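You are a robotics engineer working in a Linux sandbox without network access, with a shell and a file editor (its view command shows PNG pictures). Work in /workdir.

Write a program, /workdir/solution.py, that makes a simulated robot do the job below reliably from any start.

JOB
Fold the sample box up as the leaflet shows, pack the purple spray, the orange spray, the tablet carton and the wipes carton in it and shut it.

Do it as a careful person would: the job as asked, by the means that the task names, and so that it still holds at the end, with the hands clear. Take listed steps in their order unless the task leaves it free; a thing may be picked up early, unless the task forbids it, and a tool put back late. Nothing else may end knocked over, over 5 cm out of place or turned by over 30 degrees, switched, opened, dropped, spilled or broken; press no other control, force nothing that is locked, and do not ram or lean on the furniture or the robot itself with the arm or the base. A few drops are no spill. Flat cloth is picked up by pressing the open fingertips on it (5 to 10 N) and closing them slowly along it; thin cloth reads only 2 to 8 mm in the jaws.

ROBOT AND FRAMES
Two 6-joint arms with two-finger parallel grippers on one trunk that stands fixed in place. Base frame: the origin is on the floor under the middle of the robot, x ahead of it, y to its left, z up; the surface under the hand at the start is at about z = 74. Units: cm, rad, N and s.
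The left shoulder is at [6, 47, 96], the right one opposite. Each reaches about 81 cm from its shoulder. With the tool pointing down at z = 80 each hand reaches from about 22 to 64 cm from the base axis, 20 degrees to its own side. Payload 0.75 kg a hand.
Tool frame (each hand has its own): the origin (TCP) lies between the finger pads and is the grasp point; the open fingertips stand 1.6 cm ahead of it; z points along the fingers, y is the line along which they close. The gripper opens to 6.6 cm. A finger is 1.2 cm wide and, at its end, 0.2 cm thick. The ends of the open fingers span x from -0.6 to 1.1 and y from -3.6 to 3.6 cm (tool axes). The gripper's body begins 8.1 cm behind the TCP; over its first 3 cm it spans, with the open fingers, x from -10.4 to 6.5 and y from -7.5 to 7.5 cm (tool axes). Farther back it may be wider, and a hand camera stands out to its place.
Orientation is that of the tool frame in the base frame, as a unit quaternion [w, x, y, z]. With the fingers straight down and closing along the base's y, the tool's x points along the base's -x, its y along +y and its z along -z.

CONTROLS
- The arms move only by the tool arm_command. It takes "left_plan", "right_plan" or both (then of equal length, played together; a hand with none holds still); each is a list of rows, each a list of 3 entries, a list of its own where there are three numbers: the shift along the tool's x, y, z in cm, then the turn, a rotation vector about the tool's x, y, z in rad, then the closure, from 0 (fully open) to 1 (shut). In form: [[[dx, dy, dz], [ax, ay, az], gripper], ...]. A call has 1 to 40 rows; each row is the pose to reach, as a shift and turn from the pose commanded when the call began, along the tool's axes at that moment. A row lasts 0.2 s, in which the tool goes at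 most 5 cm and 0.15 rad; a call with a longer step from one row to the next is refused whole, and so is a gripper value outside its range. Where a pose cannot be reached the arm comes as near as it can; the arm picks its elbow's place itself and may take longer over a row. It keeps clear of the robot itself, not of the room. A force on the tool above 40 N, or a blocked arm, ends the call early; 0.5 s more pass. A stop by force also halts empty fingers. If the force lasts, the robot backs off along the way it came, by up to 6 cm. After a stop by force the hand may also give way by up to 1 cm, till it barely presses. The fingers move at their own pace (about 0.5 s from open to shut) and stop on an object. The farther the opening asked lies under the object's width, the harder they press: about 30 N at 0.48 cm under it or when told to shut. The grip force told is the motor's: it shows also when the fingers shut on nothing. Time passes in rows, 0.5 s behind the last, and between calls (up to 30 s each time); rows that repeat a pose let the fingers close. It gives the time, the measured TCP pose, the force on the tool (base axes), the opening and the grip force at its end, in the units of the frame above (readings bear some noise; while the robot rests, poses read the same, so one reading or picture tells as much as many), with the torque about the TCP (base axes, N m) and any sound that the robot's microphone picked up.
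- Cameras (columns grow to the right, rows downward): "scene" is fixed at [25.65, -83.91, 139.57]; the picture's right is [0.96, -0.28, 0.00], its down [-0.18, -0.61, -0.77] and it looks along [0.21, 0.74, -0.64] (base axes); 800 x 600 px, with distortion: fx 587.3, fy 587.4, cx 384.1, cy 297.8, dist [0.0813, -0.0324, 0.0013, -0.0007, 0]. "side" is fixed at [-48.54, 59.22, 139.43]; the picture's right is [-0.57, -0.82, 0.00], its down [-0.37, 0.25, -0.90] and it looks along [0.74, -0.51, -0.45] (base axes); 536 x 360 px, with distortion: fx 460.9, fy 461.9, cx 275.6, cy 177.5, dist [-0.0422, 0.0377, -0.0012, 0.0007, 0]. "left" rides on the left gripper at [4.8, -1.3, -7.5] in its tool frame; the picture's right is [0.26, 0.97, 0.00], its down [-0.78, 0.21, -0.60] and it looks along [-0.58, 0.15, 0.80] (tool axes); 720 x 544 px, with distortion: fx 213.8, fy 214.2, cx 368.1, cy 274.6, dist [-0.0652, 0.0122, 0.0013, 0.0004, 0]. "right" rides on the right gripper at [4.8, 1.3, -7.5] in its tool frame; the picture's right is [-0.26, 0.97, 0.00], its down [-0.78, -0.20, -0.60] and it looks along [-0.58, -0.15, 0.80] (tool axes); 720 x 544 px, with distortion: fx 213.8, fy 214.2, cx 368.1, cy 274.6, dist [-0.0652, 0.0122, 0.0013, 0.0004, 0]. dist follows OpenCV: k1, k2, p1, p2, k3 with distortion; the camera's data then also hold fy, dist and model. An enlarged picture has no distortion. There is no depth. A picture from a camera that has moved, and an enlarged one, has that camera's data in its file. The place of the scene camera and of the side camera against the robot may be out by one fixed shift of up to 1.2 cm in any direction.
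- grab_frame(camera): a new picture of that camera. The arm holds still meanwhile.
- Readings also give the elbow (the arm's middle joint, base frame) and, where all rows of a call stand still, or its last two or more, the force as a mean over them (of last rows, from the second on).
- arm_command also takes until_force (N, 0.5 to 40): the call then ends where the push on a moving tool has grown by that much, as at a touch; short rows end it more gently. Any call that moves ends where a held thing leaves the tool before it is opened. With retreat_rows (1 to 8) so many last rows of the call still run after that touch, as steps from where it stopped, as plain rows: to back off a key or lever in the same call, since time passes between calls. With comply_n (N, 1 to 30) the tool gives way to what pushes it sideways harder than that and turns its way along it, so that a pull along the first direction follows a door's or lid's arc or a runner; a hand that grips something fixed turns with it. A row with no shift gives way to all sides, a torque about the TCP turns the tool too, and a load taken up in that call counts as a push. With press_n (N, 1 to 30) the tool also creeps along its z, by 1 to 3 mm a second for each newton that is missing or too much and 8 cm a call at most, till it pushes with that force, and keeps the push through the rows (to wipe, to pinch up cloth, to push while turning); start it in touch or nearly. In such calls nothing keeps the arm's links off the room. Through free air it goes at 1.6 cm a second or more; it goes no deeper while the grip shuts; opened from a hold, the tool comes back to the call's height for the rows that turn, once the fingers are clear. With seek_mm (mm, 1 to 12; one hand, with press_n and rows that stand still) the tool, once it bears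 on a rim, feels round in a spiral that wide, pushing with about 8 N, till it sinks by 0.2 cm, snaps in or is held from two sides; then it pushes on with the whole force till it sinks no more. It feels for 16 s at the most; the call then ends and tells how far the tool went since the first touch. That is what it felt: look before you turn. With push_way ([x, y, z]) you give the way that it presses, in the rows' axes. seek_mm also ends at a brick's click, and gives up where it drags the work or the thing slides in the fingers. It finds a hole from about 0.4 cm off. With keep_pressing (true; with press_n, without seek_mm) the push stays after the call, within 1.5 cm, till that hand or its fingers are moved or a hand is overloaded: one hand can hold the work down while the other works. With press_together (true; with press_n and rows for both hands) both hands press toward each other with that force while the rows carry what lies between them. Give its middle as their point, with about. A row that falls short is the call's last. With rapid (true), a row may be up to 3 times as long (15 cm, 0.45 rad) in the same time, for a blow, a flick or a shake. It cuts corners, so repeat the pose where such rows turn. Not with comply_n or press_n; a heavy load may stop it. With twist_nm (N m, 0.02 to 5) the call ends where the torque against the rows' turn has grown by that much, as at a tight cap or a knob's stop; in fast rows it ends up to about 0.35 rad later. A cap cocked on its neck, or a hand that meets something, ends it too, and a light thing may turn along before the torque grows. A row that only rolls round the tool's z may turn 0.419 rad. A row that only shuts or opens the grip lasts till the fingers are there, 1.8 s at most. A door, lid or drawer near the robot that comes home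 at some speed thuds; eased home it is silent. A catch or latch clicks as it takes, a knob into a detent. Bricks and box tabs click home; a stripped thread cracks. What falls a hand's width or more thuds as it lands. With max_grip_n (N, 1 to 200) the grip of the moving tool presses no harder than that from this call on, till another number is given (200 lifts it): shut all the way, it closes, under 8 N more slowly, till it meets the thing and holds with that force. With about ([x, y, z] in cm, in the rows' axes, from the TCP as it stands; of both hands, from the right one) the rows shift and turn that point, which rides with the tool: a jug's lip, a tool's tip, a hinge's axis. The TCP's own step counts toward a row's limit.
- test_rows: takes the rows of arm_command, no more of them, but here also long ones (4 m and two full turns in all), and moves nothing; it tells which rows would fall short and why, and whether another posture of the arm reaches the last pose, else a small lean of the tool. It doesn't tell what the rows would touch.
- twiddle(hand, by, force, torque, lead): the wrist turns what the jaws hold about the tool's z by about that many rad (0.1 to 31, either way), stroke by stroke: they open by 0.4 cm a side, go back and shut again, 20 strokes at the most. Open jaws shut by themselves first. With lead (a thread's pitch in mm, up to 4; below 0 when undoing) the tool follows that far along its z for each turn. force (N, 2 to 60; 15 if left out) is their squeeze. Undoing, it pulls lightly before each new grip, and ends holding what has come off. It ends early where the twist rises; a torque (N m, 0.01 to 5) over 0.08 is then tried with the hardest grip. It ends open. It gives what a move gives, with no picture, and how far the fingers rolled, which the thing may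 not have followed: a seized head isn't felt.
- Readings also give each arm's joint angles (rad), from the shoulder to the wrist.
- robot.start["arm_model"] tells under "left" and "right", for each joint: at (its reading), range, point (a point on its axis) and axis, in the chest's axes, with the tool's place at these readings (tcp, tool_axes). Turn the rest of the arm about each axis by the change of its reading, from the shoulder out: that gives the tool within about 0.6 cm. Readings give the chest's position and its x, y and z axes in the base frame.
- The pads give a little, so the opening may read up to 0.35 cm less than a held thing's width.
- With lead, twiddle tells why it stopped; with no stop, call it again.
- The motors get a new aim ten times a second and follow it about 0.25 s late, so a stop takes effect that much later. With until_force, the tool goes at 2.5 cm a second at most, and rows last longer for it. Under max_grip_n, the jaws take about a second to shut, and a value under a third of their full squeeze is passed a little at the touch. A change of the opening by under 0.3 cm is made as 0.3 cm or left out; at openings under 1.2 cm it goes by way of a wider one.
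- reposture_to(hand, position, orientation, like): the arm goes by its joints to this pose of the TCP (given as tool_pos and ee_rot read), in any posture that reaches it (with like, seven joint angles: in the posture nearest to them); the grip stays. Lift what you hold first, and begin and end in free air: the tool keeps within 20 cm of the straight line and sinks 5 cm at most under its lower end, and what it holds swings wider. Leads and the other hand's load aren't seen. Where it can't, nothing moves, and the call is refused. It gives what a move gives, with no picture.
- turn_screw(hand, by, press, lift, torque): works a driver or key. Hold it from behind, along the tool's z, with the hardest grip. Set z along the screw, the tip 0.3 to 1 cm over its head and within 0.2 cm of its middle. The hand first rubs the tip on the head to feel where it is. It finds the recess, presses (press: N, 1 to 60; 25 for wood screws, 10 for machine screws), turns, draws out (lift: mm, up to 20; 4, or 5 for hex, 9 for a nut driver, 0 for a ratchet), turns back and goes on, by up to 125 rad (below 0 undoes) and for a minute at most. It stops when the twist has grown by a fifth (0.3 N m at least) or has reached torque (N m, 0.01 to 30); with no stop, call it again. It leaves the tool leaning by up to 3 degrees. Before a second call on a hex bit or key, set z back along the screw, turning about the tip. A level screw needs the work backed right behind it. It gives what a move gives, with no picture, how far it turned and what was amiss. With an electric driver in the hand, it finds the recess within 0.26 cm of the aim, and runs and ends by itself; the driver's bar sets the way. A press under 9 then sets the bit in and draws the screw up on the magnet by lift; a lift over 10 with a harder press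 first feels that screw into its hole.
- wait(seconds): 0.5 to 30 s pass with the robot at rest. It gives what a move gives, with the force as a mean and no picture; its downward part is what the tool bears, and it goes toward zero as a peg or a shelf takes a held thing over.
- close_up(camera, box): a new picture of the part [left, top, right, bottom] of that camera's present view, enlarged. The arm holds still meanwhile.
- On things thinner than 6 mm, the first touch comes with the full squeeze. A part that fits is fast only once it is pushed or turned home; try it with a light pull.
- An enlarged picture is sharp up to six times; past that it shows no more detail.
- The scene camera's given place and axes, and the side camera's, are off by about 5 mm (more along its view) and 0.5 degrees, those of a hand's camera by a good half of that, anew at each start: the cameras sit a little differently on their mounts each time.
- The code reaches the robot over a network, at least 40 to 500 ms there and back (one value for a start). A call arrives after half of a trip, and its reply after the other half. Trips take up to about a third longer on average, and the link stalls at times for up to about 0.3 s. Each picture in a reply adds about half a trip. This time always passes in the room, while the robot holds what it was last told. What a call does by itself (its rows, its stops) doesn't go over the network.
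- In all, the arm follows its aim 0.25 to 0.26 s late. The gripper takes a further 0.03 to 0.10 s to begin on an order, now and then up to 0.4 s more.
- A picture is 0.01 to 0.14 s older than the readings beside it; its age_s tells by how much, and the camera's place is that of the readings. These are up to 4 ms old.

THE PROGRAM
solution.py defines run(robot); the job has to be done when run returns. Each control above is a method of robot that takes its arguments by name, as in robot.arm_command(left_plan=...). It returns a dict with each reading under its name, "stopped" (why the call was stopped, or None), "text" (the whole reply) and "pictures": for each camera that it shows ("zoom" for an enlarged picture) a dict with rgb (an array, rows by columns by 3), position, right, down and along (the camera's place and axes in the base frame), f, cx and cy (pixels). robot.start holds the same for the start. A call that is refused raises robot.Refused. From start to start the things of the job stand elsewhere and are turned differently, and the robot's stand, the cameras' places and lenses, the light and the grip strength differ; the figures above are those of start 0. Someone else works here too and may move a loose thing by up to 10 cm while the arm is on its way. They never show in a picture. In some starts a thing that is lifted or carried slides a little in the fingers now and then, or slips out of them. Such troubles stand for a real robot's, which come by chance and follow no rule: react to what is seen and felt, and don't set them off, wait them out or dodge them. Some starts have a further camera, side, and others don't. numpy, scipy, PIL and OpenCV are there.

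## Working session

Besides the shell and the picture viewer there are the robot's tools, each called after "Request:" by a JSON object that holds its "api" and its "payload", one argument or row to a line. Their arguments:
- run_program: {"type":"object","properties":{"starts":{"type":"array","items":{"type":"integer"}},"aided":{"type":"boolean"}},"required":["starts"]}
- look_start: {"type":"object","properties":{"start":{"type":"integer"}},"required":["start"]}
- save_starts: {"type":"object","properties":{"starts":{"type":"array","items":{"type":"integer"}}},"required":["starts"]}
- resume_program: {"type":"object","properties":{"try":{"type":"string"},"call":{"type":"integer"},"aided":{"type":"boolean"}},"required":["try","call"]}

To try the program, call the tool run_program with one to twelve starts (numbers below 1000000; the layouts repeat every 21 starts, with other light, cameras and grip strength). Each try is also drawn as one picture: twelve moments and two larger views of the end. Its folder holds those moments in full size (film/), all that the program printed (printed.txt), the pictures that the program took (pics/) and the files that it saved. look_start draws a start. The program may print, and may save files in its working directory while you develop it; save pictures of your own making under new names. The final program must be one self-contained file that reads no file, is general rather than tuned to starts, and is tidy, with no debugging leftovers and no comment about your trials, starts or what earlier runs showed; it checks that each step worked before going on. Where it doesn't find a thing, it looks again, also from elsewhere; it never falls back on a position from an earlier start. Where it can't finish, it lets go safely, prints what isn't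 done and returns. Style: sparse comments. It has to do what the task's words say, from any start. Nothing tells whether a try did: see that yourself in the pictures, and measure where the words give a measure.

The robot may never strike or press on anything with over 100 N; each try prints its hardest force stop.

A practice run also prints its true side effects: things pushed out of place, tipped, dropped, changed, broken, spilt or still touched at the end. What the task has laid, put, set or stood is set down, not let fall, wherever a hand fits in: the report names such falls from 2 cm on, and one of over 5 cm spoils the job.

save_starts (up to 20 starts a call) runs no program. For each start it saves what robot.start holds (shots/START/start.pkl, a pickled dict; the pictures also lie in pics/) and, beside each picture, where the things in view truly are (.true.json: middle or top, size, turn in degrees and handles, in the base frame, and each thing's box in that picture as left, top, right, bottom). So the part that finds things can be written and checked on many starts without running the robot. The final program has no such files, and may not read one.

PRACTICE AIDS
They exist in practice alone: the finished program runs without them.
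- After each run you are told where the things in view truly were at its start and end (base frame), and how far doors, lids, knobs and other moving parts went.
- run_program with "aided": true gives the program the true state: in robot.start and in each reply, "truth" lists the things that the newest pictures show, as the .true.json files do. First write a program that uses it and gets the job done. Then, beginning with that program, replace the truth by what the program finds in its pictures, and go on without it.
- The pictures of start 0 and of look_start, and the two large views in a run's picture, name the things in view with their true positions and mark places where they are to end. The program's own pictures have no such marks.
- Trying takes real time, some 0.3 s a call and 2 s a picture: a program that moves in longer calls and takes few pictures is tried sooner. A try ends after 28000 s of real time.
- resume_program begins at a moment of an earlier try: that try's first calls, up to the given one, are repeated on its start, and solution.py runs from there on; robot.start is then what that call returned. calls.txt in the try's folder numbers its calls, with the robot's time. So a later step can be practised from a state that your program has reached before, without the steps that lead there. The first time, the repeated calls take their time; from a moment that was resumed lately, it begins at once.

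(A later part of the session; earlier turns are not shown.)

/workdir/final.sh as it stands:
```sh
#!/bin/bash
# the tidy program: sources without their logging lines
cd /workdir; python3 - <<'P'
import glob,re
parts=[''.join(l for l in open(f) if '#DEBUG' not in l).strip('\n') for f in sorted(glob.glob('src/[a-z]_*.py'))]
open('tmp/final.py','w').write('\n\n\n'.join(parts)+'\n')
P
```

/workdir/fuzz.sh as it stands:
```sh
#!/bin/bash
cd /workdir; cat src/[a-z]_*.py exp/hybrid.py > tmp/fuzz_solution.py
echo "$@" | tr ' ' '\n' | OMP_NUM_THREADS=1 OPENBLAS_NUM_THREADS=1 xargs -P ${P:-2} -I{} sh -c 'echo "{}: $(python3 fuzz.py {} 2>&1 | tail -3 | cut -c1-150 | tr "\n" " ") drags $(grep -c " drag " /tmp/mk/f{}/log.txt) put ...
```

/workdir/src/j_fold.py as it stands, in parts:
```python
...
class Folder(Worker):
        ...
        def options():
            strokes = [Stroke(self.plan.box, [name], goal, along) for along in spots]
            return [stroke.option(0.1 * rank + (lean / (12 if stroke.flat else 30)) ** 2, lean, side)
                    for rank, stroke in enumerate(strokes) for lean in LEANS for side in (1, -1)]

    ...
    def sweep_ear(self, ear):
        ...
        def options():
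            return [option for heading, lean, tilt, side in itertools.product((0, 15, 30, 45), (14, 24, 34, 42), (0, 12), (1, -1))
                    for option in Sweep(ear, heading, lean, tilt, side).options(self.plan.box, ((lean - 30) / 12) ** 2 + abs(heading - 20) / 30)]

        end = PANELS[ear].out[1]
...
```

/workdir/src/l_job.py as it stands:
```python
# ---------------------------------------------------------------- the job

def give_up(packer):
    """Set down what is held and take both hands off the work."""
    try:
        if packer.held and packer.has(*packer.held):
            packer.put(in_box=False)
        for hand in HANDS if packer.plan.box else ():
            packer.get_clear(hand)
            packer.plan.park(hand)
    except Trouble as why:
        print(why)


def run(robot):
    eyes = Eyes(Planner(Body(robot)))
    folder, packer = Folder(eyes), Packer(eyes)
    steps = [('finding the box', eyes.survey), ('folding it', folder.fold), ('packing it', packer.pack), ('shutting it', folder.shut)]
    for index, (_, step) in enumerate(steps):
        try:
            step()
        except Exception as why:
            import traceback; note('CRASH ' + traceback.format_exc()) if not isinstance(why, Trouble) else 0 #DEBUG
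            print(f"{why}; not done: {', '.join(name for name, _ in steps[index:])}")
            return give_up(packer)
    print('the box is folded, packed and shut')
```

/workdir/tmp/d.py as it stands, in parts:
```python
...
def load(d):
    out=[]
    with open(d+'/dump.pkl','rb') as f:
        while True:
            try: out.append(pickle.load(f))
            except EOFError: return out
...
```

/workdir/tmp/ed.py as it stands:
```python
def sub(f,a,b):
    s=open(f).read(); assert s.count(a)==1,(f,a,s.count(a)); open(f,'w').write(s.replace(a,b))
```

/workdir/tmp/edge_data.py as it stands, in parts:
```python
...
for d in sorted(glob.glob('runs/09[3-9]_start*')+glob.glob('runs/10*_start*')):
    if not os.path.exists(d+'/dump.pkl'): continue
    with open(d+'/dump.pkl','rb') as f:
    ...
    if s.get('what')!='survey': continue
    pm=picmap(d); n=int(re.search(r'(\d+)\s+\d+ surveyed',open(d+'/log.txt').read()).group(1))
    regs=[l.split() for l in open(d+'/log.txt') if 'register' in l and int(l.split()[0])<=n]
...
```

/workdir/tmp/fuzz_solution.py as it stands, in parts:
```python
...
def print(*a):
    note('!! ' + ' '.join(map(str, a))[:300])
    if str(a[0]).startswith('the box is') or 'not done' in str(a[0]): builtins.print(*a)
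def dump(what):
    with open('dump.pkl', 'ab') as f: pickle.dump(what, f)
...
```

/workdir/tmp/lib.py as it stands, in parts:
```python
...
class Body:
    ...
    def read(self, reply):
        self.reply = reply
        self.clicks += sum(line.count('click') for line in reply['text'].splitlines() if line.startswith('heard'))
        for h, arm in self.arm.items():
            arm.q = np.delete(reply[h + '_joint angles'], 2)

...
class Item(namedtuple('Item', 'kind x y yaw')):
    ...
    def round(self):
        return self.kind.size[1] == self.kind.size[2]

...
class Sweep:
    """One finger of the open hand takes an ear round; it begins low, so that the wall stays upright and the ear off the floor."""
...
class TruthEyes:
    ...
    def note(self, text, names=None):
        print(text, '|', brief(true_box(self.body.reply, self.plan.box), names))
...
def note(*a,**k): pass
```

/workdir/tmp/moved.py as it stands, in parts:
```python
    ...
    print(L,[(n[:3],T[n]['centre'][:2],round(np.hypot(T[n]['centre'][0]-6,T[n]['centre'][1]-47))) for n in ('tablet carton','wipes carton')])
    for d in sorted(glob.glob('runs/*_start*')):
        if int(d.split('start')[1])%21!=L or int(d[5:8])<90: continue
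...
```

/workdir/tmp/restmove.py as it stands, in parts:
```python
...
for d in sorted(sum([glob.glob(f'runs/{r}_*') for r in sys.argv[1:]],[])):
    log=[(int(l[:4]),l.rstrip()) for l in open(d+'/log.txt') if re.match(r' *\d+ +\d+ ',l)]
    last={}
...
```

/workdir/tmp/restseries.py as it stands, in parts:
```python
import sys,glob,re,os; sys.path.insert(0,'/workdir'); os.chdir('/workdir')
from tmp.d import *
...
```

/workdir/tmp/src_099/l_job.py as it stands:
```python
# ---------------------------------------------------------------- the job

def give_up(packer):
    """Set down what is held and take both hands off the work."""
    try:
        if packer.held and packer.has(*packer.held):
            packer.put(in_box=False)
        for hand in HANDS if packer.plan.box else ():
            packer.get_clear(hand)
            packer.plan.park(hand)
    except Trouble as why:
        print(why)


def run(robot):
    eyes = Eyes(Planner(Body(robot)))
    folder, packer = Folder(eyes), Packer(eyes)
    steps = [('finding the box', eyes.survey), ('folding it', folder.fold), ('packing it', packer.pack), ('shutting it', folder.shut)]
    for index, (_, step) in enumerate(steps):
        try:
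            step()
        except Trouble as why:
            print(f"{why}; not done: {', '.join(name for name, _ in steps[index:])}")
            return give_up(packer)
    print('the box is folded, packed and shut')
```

```bash
cd /workdir && cat > tmp/restmax.py <<'P'
import sys,glob,re,os; sys.path.insert(0,'/workdir'); os.chdir('/workdir')
from tmp.d import *
out=[]
for d in sorted(glob.glob('runs/*_start*')):
    if int(d[5:8])<88 or not os.path.exists(d+'/dump.pkl'): continue
    txt=open(d+'/log.txt').read()
    picks=[int(l[:4]) for l in txt.splitlines() if 'gripped' in l]
    if 'surveyed' not in txt or not picks: continue
    S={}
    for e in load(d):
        if e['what']=='spot' and e['true'] and 'spray' in e['kind'] and (e['views'][0]['call'] or 0)<picks[0]-5:
            S.setdefault(e['kind'],[]).append((*e['true']['centre'][:2],e['true']['yaw']))
    if len(S)==2:
        D=[np.subtract(v[-1],v[0]) for v in S.values()]
        m=np.mean(D,0); out.append((round(float(np.hypot(*m[:2])),1),round(m[2]),d[5:]))
print(len(out),sorted(out)[::-1][:16])
P
python3 tmp/restmax.py
```

```text
64 [(2.0, -9, '112_start80'), (1.8, 11, '112_start73'), (1.6, 1, '104_start56'), (1.6, -8, '112_start78'), (1.5, -6, '104_start59'), (1.2, -5, '099_start38'), (1.0, -3, '099_start36'), (0.8, -4, '095_start34'), (0.7, 0, '103_start53'), (0.5, -2, '112_start76'), (0.4, 2, '102_start42'), (0.4, 0, '104_start66'), (0.1, 0, '112_start79'), (0.1, 0, '104_start67'), (0.1, 0, '104_start58'), (0.0, 0, '112_start77')]
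```

```bash
cd /workdir && cat src/g_moves.py
```

```text
# ---------------------------------------------------------------- the moves that fold card

PIN_FORCE, HOLD_FORCE, MOST_TILT, SPREAD = 22.0, 18.0, 46.0, 4.0
YIELD, SET, MOST_BENT = 15.0, 0.62, 171.0
LOCKED = {'front': 90.0, 'rim': 79.0, 'inner': 100.0}


def rest_of(bent):
    """Where a crease comes to rest after it has been bent that far."""
    return SET * max(bent - YIELD, 0)


class Section:
    """A cut across a chain of parallel creases: s runs outward from the first one, h up from the table."""

    def __init__(self, chain, along, lean, side):
        self.chain, self.along, self.lean, self.side = chain, along, lean, side
        panel = PANELS[chain[0]]
        self.out = panel.out
        self.axis = np.cross(self.out, UP)
        self.foot = panel.hinge * [1, 1, 0] + self.axis * along
        last = PANEL_POINTS[chain[-1]] - self.foot
        self.lengths = np.diff([(PANELS[name].hinge - self.foot) @ self.out for name in chain]
                               + [(last[np.abs(last @ self.axis) < 0.8] @ self.out).max()])

    def faces(self, angles):
        """Points (panel, face, place along it, s and h) on the outer and the inner face of each panel."""
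        a = np.cumsum([angles[name] for name in self.chain])
        ways, normals = np.column_stack([cosd(a), sind(a)]), np.column_stack([-sind(a), cosd(a)])
        spans = ways * self.lengths[:, None]
        middles = (np.cumsum(spans, 0) - spans + [0, CARD / 2])[:, None] + np.linspace(0, 1, 49)[:, None] * spans[:, None]
        return np.stack([middles + normals[:, None] * face for face in (-CARD / 2, CARD / 2)], 1)

    def place(self, tip, tilt, w, force=0.0, finger=-1):
        """The pose with the inner (-1) or the outer (1) fingertip at tip."""
        R = about(self.axis, tilt) @ about(self.out, self.lean) @ frame(-UP, self.out * self.side)
        return tip_pose(self.foot + self.out * tip[0] + UP * tip[1], R, w, finger * self.side, -UP * force)

    @staticmethod
    def reach(points, tip, tilt):
        """How far points are from the inner fingertip along the jaws and up the finger."""
        s, h = (np.reshape(points, (-1, 2)) - tip).T
        return s * cosd(tilt) + h * sind(tilt), h * cosd(tilt) - s * sind(tilt)

    def width(self, points, tip, tilt):
        """The opening at which the outer finger touches."""
        across, up = self.reach(points, tip, tilt)
        return (across - TIP_THICK - FACE_LEAN * np.maximum(up, 0))[up > -0.05].max(initial=0)


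class Stroke(Section):
    """One finger pins the panel beside a crease; the other takes the flap's edge and the hand rolls over the pin."""

    def __init__(self, box, chain, goal, along, lean=0, side=1, dip=-3.0):
        super().__init__(chain, along, lean, side)
        self.name, self.start = chain[0], box.angles[chain[0]]
        faces = self.faces(box.angles)
        self.flat, self.extra = self.start < 7, 0.0
        self.level = dip if self.flat else -1.6
        self.pin = np.array([max(faces[..., 0].max() + (0.1 if self.flat else 0.8) - OPEN - TIP_THICK, 0.45 - self.lengths[0]), CARD])
        self.course = self.plan_course(max(goal, self.start + 2.0))
        self.bent = self.course[-1][0]

    def plan_course(self, goal):
        """(fold, tilt, opening) such that the edge never has to slide up the finger."""
        depth = self.reach(self.faces({self.name: self.start})[0, 0, -1], self.pin, self.level)[1][0]
        course, tilt = [], self.level
        for angle in np.linspace(self.start, goal, int((goal - self.start) / 4) + 2):
            faces = self.faces({self.name: angle})[0]
            span = faces[0, -1] - self.pin
            left = depth * np.interp(angle - self.start, (0, 50), (1, 0.85))
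            sticking = np.degrees(np.arctan2(span[1], span[0]) - np.arcsin(min(left / np.hypot(*span), 1)))
            if sticking > (31 if self.flat else 40 + 9 * (angle > 105)):
                break
            tilt = min(max(tilt, sticking, angle - 85), MOST_TILT)
            across, up = self.reach(faces, self.pin, tilt)
            if course and (across + FACE_LEAN * up)[up > 0].min(initial=9) < 0.5:
                break
            course.append((angle, tilt, self.width(faces, self.pin, tilt)))
        return course

    def pose(self, tilt, w, force=0.0, inward=0.0):
        return self.place(self.pin, tilt, w)._replace(push=-UP * force - self.out * inward)

    def beside(self, gap, force=0.0):
        """The outer fingertip stands on the table, that far from the flat flap's edge."""
        return self.place((self.lengths[0] + gap - OPEN - TIP_THICK, CARD), self.level, OPEN, force)

    def pressed(self, angle, tilt, w, tighter=0.0):
        """The push is least while the hand rolls far over, where the arm's friction adds most to it."""
        force = np.interp(angle, (70, 110), (PIN_FORCE - 1, 17)) + self.extra
        pose = self.pose(tilt, w, force, np.interp(angle, (20, 90), (3, 1.5)))
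        return pose._replace(w=w - tighter)

    def way_out(self, w):
        tilt = self.course[-1][1]
        if self.bent < 100:
            return [self.pose(tilt, min(w + more, OPEN), 12) for more in (0.3, 0.6, 0.9)]
        return [self.pose(tilt, max(w, 4.0), 10), self.pose(min(tilt, 26), OPEN, 6)]

    def option(self, cost, lean, side):
        self.lean, self.side = lean, side
        keys = [(self.start, self.level, OPEN), self.course[len(self.course) // 2], self.course[-1]]
        return Option(cost, [self.pressed(*key) for key in keys] + self.way_out(self.course[-1][2])[-1:],
                      [{self.name: a} for a in [key[0] for key in keys] + [max(rest_of(self.bent), self.start)]],
                      [self.name, PANELS[self.name].parent], self.foot + self.out * self.pin[0], (self.along, lean, side))


class Prise(Section):
    """The outer finger, leaning back like a ramp, slips under the front flap and lifts it."""
    TILT, DEPTH, RAMP = -40, 1.6, 54

    def __init__(self, along, lean, side):
        super().__init__(FRONT_CHAIN, along, lean, side)
        self.states = [{'front': a, 'rim': min(a / 2, 12), 'inner': min(a / 2, 12)} for a in np.linspace(7, 58, 13)]
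        tips = [np.array([11.2, 0.15]), np.array([9.3, 0.15])]
        for state in self.states:
            steep = max(sum(state.values()), self.RAMP)
            tips.append(self.faces(state)[-1, 0, -1] - self.DEPTH * np.array([cosd(steep), sind(steep)]) + [0.16, -0.13])
        self.poses = [self.place(tip, self.TILT, 5.0, finger=1) for tip in tips]
        self.states = [{}, {}] + self.states

    def option(self, cost, team):
        keys = [0, 1, 8, -1]
        return Option(cost, [self.poses[k] for k in keys], [self.states[k] for k in keys], FRONT_CHAIN, None, self, team=team)


class Roll(Section):
    """The inner finger takes the inner wall over; the outer one follows behind the front wall, at the gap."""
    # front fold, top fold, tilt, depth, gap, least opening, push
    KEYS = [(55, 25, -26, 1.6, -9, 0.3, 6), (86, 34, -24, 1.5, -9, 4.7, 6), (85, 64, -22, 1.3, 0.6, 6.0, 12),
            (84, 95, -16, 1.2, 0.6, 4.7, 13), (86, 122, -4, 1.2, 0.3, 0.3, 14), (89, 150, 5, 1.2, 0, 0.3, 8), (91, 180, 5, 1.2, 0, 0.3, 0)]

    def __init__(self, box, along, lean, side):
        super().__init__(FRONT_CHAIN, along, lean, side)
        front, top = box.angles['front'], box.angles['rim'] + box.angles['inner']
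        if top < 68:
            keys = [(front, top, -26, 1.5, -9, 0.3, 0)] + [key for key in self.KEYS if key[0] + key[1] > front + top + 15]
            self.states = [self.state(front, top)]
            self.poses = [shifted(self.over(*keys[0]), self.out * 1.2)]
        else:
            top = min(top, 140)
            keys = [(86, top, np.interp(top, (68, 122), (-34, -10)), 1.2, 0.2, 0.3, 0)] + [key for key in self.KEYS if key[1] > top + 5]
            self.states = [self.state(a, top) for a in (front, *np.linspace(front, 86, 5))]
            self.poses = [self.behind(state, 1.5 * (k == 0)) for k, state in enumerate(self.states)]
        for f in np.linspace(0, len(keys) - 1, 5 * len(keys) - 4):
            key = [np.interp(f, range(len(keys)), column) for column in zip(*keys)]
            self.poses.append(self.over(*key))
            self.states.append(self.state(*key[:2]))

    @staticmethod
    def state(front, top):
        return {'front': front, 'rim': min(0.75 * top, 90), 'inner': max(0.25 * top, top - 90)}

    def over(self, front, top, tilt, depth, gap, least, push):
        faces, steep = self.faces(self.state(front, top)), max(front + top, 112 + tilt)
        tip = faces[-1, 0, -1] - depth * np.array([cosd(steep), sind(steep)]) - [TIP_THICK * (steep > 180), 0]
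        pose = self.place(tip, tilt, np.clip(self.width(faces, tip, tilt) + gap, least, OPEN))
        return pose._replace(push=push * (UP * cosd(steep) - self.out * sind(steep)))

    def pinch(self, tilt, w=0.0):
        return self.place((-0.57, 1.6), tilt, 0.0)._replace(w=w)

    def behind(self, state, gap):
        """A top that is bent over already gives no hold, so the outer finger raises the wall."""
        steep = max(state['front'], Prise.RAMP)
        tip = self.faces(state)[0, 0, -1] - 1.2 * np.array([cosd(steep), sind(steep)]) + [0.16 + gap, -0.13]
        return self.place(tip, Prise.TILT, OPEN, finger=1)

    def option(self, cost):
        keys = [0, 5, *range(6, len(self.poses), 5)]
        return Option(cost, [self.poses[k] for k in keys], [self.states[k] for k in keys],
                      FRONT_CHAIN + ['fore ear+', 'fore ear-'], self.foot, self)


def lid_state(total):
    back = np.interp(total, (50, 100), (50, 90)) if total > 50 else total
    return {'back': back, 'lid': total - back}


class Lift:
    """The hand takes a wing, which pivots between the fingertips, and draws the back wall up by it."""

    def __init__(self, box, mark, side, top, tilt):
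        self.args, wing, sign = (mark, side, top, tilt), 'wing' + mark, int(mark + '1')
        self.states, self.poses = [], []
        for f in np.linspace(0, 1, 19):
            state = {'back': box.angles['back'] * (1 - f) + top * f, 'lid': box.angles['lid'] * (1 - f) + 3 * f}
            point = box.folded(state).at(wing, [11.3 * sign, -19.8, CARD / 2])
            R = about(-EX, tilt * f - 10 * (1 - f)) @ frame(-UP, EX * side)
            outward = UP * sind(state['back']) - EY * cosd(state['back'])
            self.states.append(state)
            self.poses.append(Pose(point - R @ [TIP_X, 0, TIP_Z], R, 0.0, 2 * outward))

    def option(self, cost):
        keys = [0, 9, 18, 10]
        return Option(cost, [self.poses[k]._replace(w=2.5 * (k in (0, 10))) for k in keys], [self.states[k] for k in keys],
                      ['wing' + self.args[0]], None, self.args, team=self.args[2])


class Push(Section):
    """Shut fingers take the lid over from behind, then back the box while its flap is tucked in."""
    AJAR = 150

    def __init__(self, box, lean, side, tilt):
        super().__init__(['back', 'lid'], 0, lean, side)
        self.tilt, self.lid = tilt, box.angles['lid']
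        self.start = np.clip(box.angles['back'] + self.lid - 9, 13, self.AJAR - 20)
        self.first = shifted(self.pose(self.start), self.out * 3.0)

    def state(self, total):
        lid = max(lid_state(total)['lid'], self.lid)
        return {'back': total - lid, 'lid': lid}

    def pose(self, total, force=0.0):
        tilt = np.interp(total, (50, 110), (self.tilt, -32))
        steep, depth = max(total, 112 + tilt), np.interp(total, (40, 95, 118), (3.8, 3.0, 6.0))
        tip = self.faces(self.state(total))[1, 0, -1] - depth * np.array([cosd(steep), sind(steep)])
        return self.place(tip + [0.2 * sind(steep), 0], tilt, 0.0)._replace(
            push=force * (UP * cosd(total) - self.out * sind(total)))

    def sweep(self, start, end):
        return [self.pose(total, 2) for total in np.linspace(start, end, int((end - start) / 4) + 2)]

    def behind(self, s, h=4.2, force=0.0):
        return self.place((s, h), -32, 0.0)._replace(push=-self.out * force)

    def option(self, cost):
        keys = np.linspace(self.start, self.AJAR, 4).tolist()
        return Option(cost, [self.first] + [self.pose(a) for a in keys] + [self.behind(0.2)],
                      [{}] + [self.state(a) for a in keys + [self.AJAR]], ['back', 'lid', 'flap'], None, self)


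class Tuck(Section):
    """The hand holds the box by its rim, then straddles the lid's edge and steers the flap in behind the front wall."""
    TILT, SPAN, ON_FLAP = -29, 3.5, -30.6

    def __init__(self, box, lean, side, tilt):
        super().__init__(['front'], 0, lean, side)
        self.box, self.tilt, rest = box, tilt, box.angles['flap']
        self.rim = self.place((-0.35, 5.15), tilt, 0.0, HOLD_FORCE, finger=1)
        self.ready = self.place((4.0, 13.0), -40, self.SPAN, finger=1)
        self.catch = [self.pose(Push.AJAR, rest, gap=2.0), self.pose(Push.AJAR, rest), self.pose(Push.AJAR + 2, rest + 4, 2)]
        self.keys = [(Push.AJAR + 2, rest + 4, 2), (155, max(85, rest + 4), 4), (158, 104, 6), (168, 104, 6)]

    def pose(self, total, flap, force=0.0, gap=0.0):
        there = self.box.folded({**lid_state(total), 'flap': flap})
        _, y, h = there.at('flap', [0, self.ON_FLAP, -gap - TIP_THICK])
        return self.place((y - self.foot[1], h), self.TILT, self.SPAN, finger=1)._replace(push=there.frames['flap'][0][:, 2] * force)

    def on_lid(self, total, force=0.0, gap=0.0):
        _, y, h = self.box.folded(lid_state(total)).at('lid', [0, -25.3, -gap - 0.1])
        return self.place((y - self.foot[1], h), np.interp(total, (168, 171, 180), (self.TILT, -15, 4)), self.SPAN, force)

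    def option(self, cost):
        return Option(cost, [self.rim, self.ready, self.catch[0], self.pose(*self.keys[-1]), self.on_lid(180, 10)],
                      [{}] + [lid_state(Push.AJAR)] * 2 + [{**lid_state(total), 'flap': 108} for total in (168, 180)],
                      ['lid', 'flap', 'rim', 'front', 'inner'], self.foot, self)


class Sweep:
    """One finger of the open hand takes an ear round; it begins low, so that the wall stays upright and the ear off the floor."""
    GOAL, TOP = 181.0, 4.7

    def __init__(self, ear, heading, lean, tilt, side):
        self.ear, self.end = ear, np.array([np.sign(PANELS[ear].hinge[0]), PANELS[ear].out[1], 1])
        self.heading, self.slant, self.side = heading, np.tan(np.radians([tilt, lean])), side

    def pose(self, box, angle, gap=0.0):
        heading, w = self.heading + min(angle, 0), np.interp(angle, (0, 60), (OPEN, 4.4))
        across = self.end * [(cosd(heading), sind(heading), 0), (-sind(heading), cosd(heading), 0)]
        R = frame(-UP - self.slant @ across, across[0] * self.side)
        tip, upper = np.split((FINGER[:8] + EY * w / 2) * [1, self.side, 1] @ R.T, 2)
        there, height = box.folded({self.ear: angle}), np.interp(angle, (25, 110), (1.1, 2.9))
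        point, outward = there.at(self.ear, self.end * [9.5 + height, 12.0, 0]), -there.frames[self.ear][0][:, 2]
        p = np.r_[point[:2] - tip.mean(0)[:2], height - tip[:, 2].min()]
        part = np.minimum((self.TOP - p[2] - tip[:, 2]) / (upper - tip)[:, 2], 1)
        shape = p + np.vstack([tip, tip + (upper - tip) * part[:, None], tip + UP * (self.TOP - height) * bool(gap)])
        return Pose(p + outward * (gap - ((shape - point) @ outward).min()), R, w)

    def course(self, box, count):
        """The ear's angles and the hand's poses, from just outside the ear on."""
        angles = np.linspace(box.angles[self.ear], self.GOAL, count)
        return angles, [self.pose(box, angle, 0.9 * (k == 0)) for k, angle in enumerate(angles)]

    def options(self, box, cost):
        (angles, poses), touches = self.course(box, 6), [self.ear, PANELS[self.ear].parent]
        gap = min(finger_gap(shifted(poses[0], UP * height), box.points(touches)) for height in (0, 1.8, 3.6))
        return [Option(cost, poses, [{self.ear: angle} for angle in angles], touches, None, self)] * bool(gap > 0.6)


def floor_holds(spots, folds=({},)):
    """Ways to press on the box's floor with shut fingers."""
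    return [Option((lean / 40) ** 2 + 0.2 * rank, [standing(np.array([*spot, CARD]), R)._replace(push=-UP * HOLD_FORCE)]
                   * len(folds), folds, pin=np.array([*spot, 0.0]))
            for rank, spot in enumerate(spots) for lean, R in attitudes((0, 18, 32, 44))]


def wall_holds(box, folds):
    """Ways to press crosswise on the top of a side wall with shut fingers."""
    found = []
    for (name, sign), along, lean, spin in itertools.product(zip(SIDES, (1, -1)), (0, 3), LEANS, (0, 180)):
        top = box.at(name, [14.42 * sign, along, CARD / 2])
        pose = standing(top, about(EX, lean) @ about(UP, spin) @ DOWN)._replace(push=-UP * HOLD_FORCE)
        found.append(Option((lean / 40) ** 2 + along / 10, [pose] * len(folds), folds, [name], top))
    return found


def wall_grips(marks, tilt, w=5.0, height=2.0):
    """Ways to take a side wall between the fingers."""
    found = []
    for mark, along, lean, side in itertools.product(marks, (0, -3, 3), LEANS, (1, -1)):
        cut = Section(['side' + mark], along, lean, side)
        R = about(cut.axis, tilt) @ about(cut.out, lean) @ frame(-UP, cut.out * side)
        pose = standing(cut.foot - cut.out * height * sind(tilt) + UP * height, R)._replace(w=w)
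        found.append(Option((lean / 30) ** 2, [pose, shifted(pose, UP * 3)], [{}], cut.chain, team=mark))
    return found
```

```bash
cd /workdir && ./final.sh && wc tmp/final.py && awk 'length>140{print FILENAME": "FNR": "length}' tmp/final.py; python3 - <<'P'
import ast,re,collections
src=open('/workdir/tmp/final.py').read(); t=ast.parse(src)
words=collections.Counter(re.findall(r'[A-Za-z_]\w*',src))
defs=set()
for n in ast.walk(t):
    if isinstance(n,(ast.FunctionDef,ast.ClassDef)): defs.add(n.name)
    if isinstance(n,ast.Name) and isinstance(n.ctx,ast.Store): defs.add(n.id)
    if isinstance(n,ast.Attribute) and isinstance(n.ctx,ast.Store): defs.add(n.attr)
    if isinstance(n,ast.arg): defs.add(n.arg)
print('once:',[d for d in defs if words[d]<2])
# locals stored but never loaded
for f in ast.walk(t):
    if isinstance(f,ast.FunctionDef):
        st={n.id for n in ast.walk(f) if isinstance(n,ast.Name) and isinstance(n.ctx,ast.Store)}|{a.arg for a in f.args.args}
        ld={n.id for n in ast.walk(f) if isinstance(n,ast.Name) and isinstance(n.ctx,ast.Load)}
        u=st-ld-{'_','self'}
        if u: print(f.name,u)
print([l.strip() for l in src.splitlines() if 'note(' in l or 'debug' in l.lower()])
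P
grep -n '#' tmp/final.py | cut -c1-150; python3 -m pyflakes tmp/final.py 2>&1 | head
```

```text
  2424  14789 124827 tmp/final.py
tmp/final.py: 1919: 145
tmp/final.py: 2036: 143
once: []
has {'kind'}
[]
62:# ---------------------------------------------------------------- arms
186:            # friction fades in a joint that stands still against something
276:                # card that shifts between the fingers ends a call as if it were dropped
290:# ---------------------------------------------------------------- the box and the hand as shapes
457:# ---------------------------------------------------------------- fitting shapes to pictures
662:# ---------------------------------------------------------------- the goods
667:# log(red / green) and log(blue / green)
783:# ---------------------------------------------------------------- choosing and reaching a way to work
1039:# ---------------------------------------------------------------- the moves that fold card
1168:    # front fold, top fold, tilt, depth, gap, least opening, push
1358:# ---------------------------------------------------------------- looking
1677:# ---------------------------------------------------------------- working on the box
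1847:# ---------------------------------------------------------------- folding
1894:        # as the jaws close about their middle, the pin takes the card along
1994:            # rolling the pinch back lifts the tabs off the floor, on which they would jam
2108:        # a flap that springs back this far rubs on the front wall, which is what keeps the lid shut
2129:# ---------------------------------------------------------------- packing
2344:        # a carton is pushed back against the sprays, to leave room for the lid's flap
2400:# ---------------------------------------------------------------- the job
python3.13: No module named pyflakes
```

```bash
cd /workdir && sed -n '1919p;2036p' tmp/final.py; grep -n 'has(' src/*.py exp/hybrid.py | cut -c1-170; grep -c 'slipped' runs/{095,09[6-9],10[0-4],112}_*/log.txt 2>/dev/null | grep -v ':0'
```

```text
                    for option in Sweep(ear, heading, lean, tilt, side).options(self.plan.box, ((lean - 30) / 12) ** 2 + abs(heading - 20) / 30)]
            ways, where = (wall_holds, self.plan.box) if self.plan.packed else (floor_holds, [(0, -2), (-5, -1), (5, -1), (-5.5, 2), (5.5, 2)])
src/k_pack.py:199:        if not self.has(hand, kind, grip):
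src/k_pack.py:208:    def has(self, hand, kind, grip):
src/k_pack.py:226:        if not self.has(*self.held):
src/k_pack.py:260:            if self.held and not self.has(*self.held):
src/l_job.py:6:        if packer.held and packer.has(*packer.held):
runs/095_start32/log.txt:1
runs/097_start32/log.txt:2
runs/099_start38/log.txt:1
runs/104_start58/log.txt:1
runs/104_start59/log.txt:1
```

```bash
cd /workdir && python3 - <<'P'
import sys; sys.path.insert(0,'tmp')
from ed import sub
sub('src/j_fold.py', """            return [option for heading, lean, tilt, side in itertools.product((0, 15, 30, 45), (14, 24, 34, 42), (0, 12), (1, -1))
                    for option in Sweep(ear, heading, lean, tilt, side).options(self.plan.box, ((lean - 30) / 12) ** 2 + abs(heading - 20) / 30)]
""", """            ways = itertools.product((0, 15, 30, 45), (14, 24, 34, 42), (0, 12), (1, -1))
            return [option for heading, lean, *more in ways for option in Sweep(ear, heading, lean, *more).options(
                self.plan.box, ((lean - 30) / 12) ** 2 + abs(heading - 20) / 30)]
""")
sub('src/j_fold.py', """            ways, where = (wall_holds, self.plan.box) if self.plan.packed else (floor_holds, [(0, -2), (-5, -1), (5, -1), (-5.5, 2), (5.5, 2)])
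""", """            spots = [(0, -2), (-5, -1), (5, -1), (-5.5, 2), (5.5, 2)]
            ways, where = (wall_holds, self.plan.box) if self.plan.packed else (floor_holds, spots)
""")
P
grep -n 'self.held' src/*.py exp/hybrid.py | cut -c1-190
```

```text
src/k_pack.py:12:        self.held = None
src/k_pack.py:203:        self.held, self.body.load[hand] = (hand, kind, grip), (item.points() - taken.p) @ taken.R
src/k_pack.py:212:        self.held, self.body.load = None, {}
src/k_pack.py:215:        plan, (hand, kind, grip) = self.plan, self.held
src/k_pack.py:226:        if not self.has(*self.held):
src/k_pack.py:260:            if self.held and not self.has(*self.held):
src/k_pack.py:265:            elif self.held:
exp/hybrid.py:115:            robot.items[self.held[1]] = it._replace(x=it.x - d[0], y=it.y - d[1]); plain_forget(self)
```

```bash
cd /workdir && sed -i 's/self.has(hand, kind, grip)/self.has(hand, grip)/; s/def has(self, hand, kind, grip)/def has(self, hand, grip)/; s/= (hand, kind, grip), (item/= (hand, grip, kind), (item/; s/plan, (hand, kind, grip) = self.plan, self.held/plan, (hand, grip, kind) = self.plan, self.held/; s/        if not self.has(\*self.held):/        if not self.has(hand, grip):/; s/not self.has(\*self.held):/not self.has(*self.held[:2]):/' src/k_pack.py && sed -i 's/packer.has(\*packer.held)/packer.has(*packer.held[:2])/' src/l_job.py && sed -i 's/robot.items\[self.held\[1\]\]/robot.items[self.held[2]]/' exp/hybrid.py && grep -n 'has(\|self.held' src/*.py | cut -c1-160; ./b.sh; ./mocks.sh 3 16; P=2 ./fuzz.sh 1 2 3 4 5 6 7 8 9 10 11 12
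```

```text
src/k_pack.py:12:        self.held = None
src/k_pack.py:199:        if not self.has(hand, grip):
src/k_pack.py:203:        self.held, self.body.load[hand] = (hand, grip, kind), (item.points() - taken.p) @ taken.R
src/k_pack.py:208:    def has(self, hand, grip):
src/k_pack.py:212:        self.held, self.body.load = None, {}
src/k_pack.py:215:        plan, (hand, grip, kind) = self.plan, self.held
src/k_pack.py:226:        if not self.has(hand, grip):
src/k_pack.py:260:            if self.held and not self.has(*self.held[:2]):
src/k_pack.py:265:            elif self.held:
src/l_job.py:6:        if packer.held and packer.has(*packer.held[:2]):
16: the box is folded, packed and shut mock ok 1462.799999999999 577  drags 5 puts 4 !! 1
3: the box is folded, packed and shut mock ok 1536.9999999999982 605  drags 8 puts 4 !! 1
2: edge 23 sam(41,-12,188) pur(41,20,-39) ora(36,24,-39) tab(60,10,153) wip(57,26,52) the box is folded, packed and shut  drags 7 puts 4 !! 1
1: edge 24 sam(45,-17,208) pur(29,20,-170) ora(36,21,-170) tab(60,17,-61) wip(68,30,81) the box is folded, packed and shut  drags 7 puts 5 !! 1
3: edge 19 sam(35,-6,185) pur(27,24,164) ora(33,22,164) tab(60,18,-10) wip(56,1,75) the box is folded, packed and shut  drags 10 puts 5 !! 1
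4: edge 28 sam(45,-5,179) pur(34,24,174) ora(40,23,174) tab(52,30,154) wip(63,29,60) the box is folded, packed and shut  drags 5 puts 4 !! 1
5: edge 28 sam(47,-11,167) pur(42,27,124) ora(45,22,124) tab(61,27,-98) wip(62,14,108) the box is folded, packed and shut  drags 6 puts 4 !! 1
6: edge 24 sam(40,-13,172) pur(42,24,63) ora(39,19,63) tab(68,26,103) wip(64,13,46) the box is folded, packed and shut  drags 6 puts 4 !! 1
7: edge 26 sam(46,-7,163) pur(29,24,-178) ora(36,25,-178) tab(64,25,-12) wip(54,17,178) the box is folded, packed and shut  drags 4 puts 4 !! 1
8: edge 22 sam(43,-14,198) pur(39,17,-22) ora(33,20,-22) tab(53,19,53) wip(63,5,-46) the box is folded, packed and shut  drags 8 puts 5 !! 1
9: edge 28 sam(43,-9,197) pur(39,27,130) ora(43,23,130) tab(54,15,-157) wip(72,24,-66) the box is folded, packed and shut  drags 7 puts 4 !! 1
10: edge 23 sam(44,-6,170) pur(32,26,118) ora(35,20,118) tab(66,16,-64) wip(67,25,123) the box is folded, packed and shut  drags 7 puts 4 !! 1
11: edge 20 sam(40,-18,157) pur(37,19,-47) ora(33,24,-47) tab(57,21,4) wip(63,6,19) the box is folded, packed and shut  drags 6 puts 5 !! 1
12: edge 21 sam(42,-16,160) pur(30,22,-87) ora(30,28,-87) tab(63,29,137) wip(54,27,-33) the box is folded, packed and shut  drags 7 puts 4 !! 1
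```

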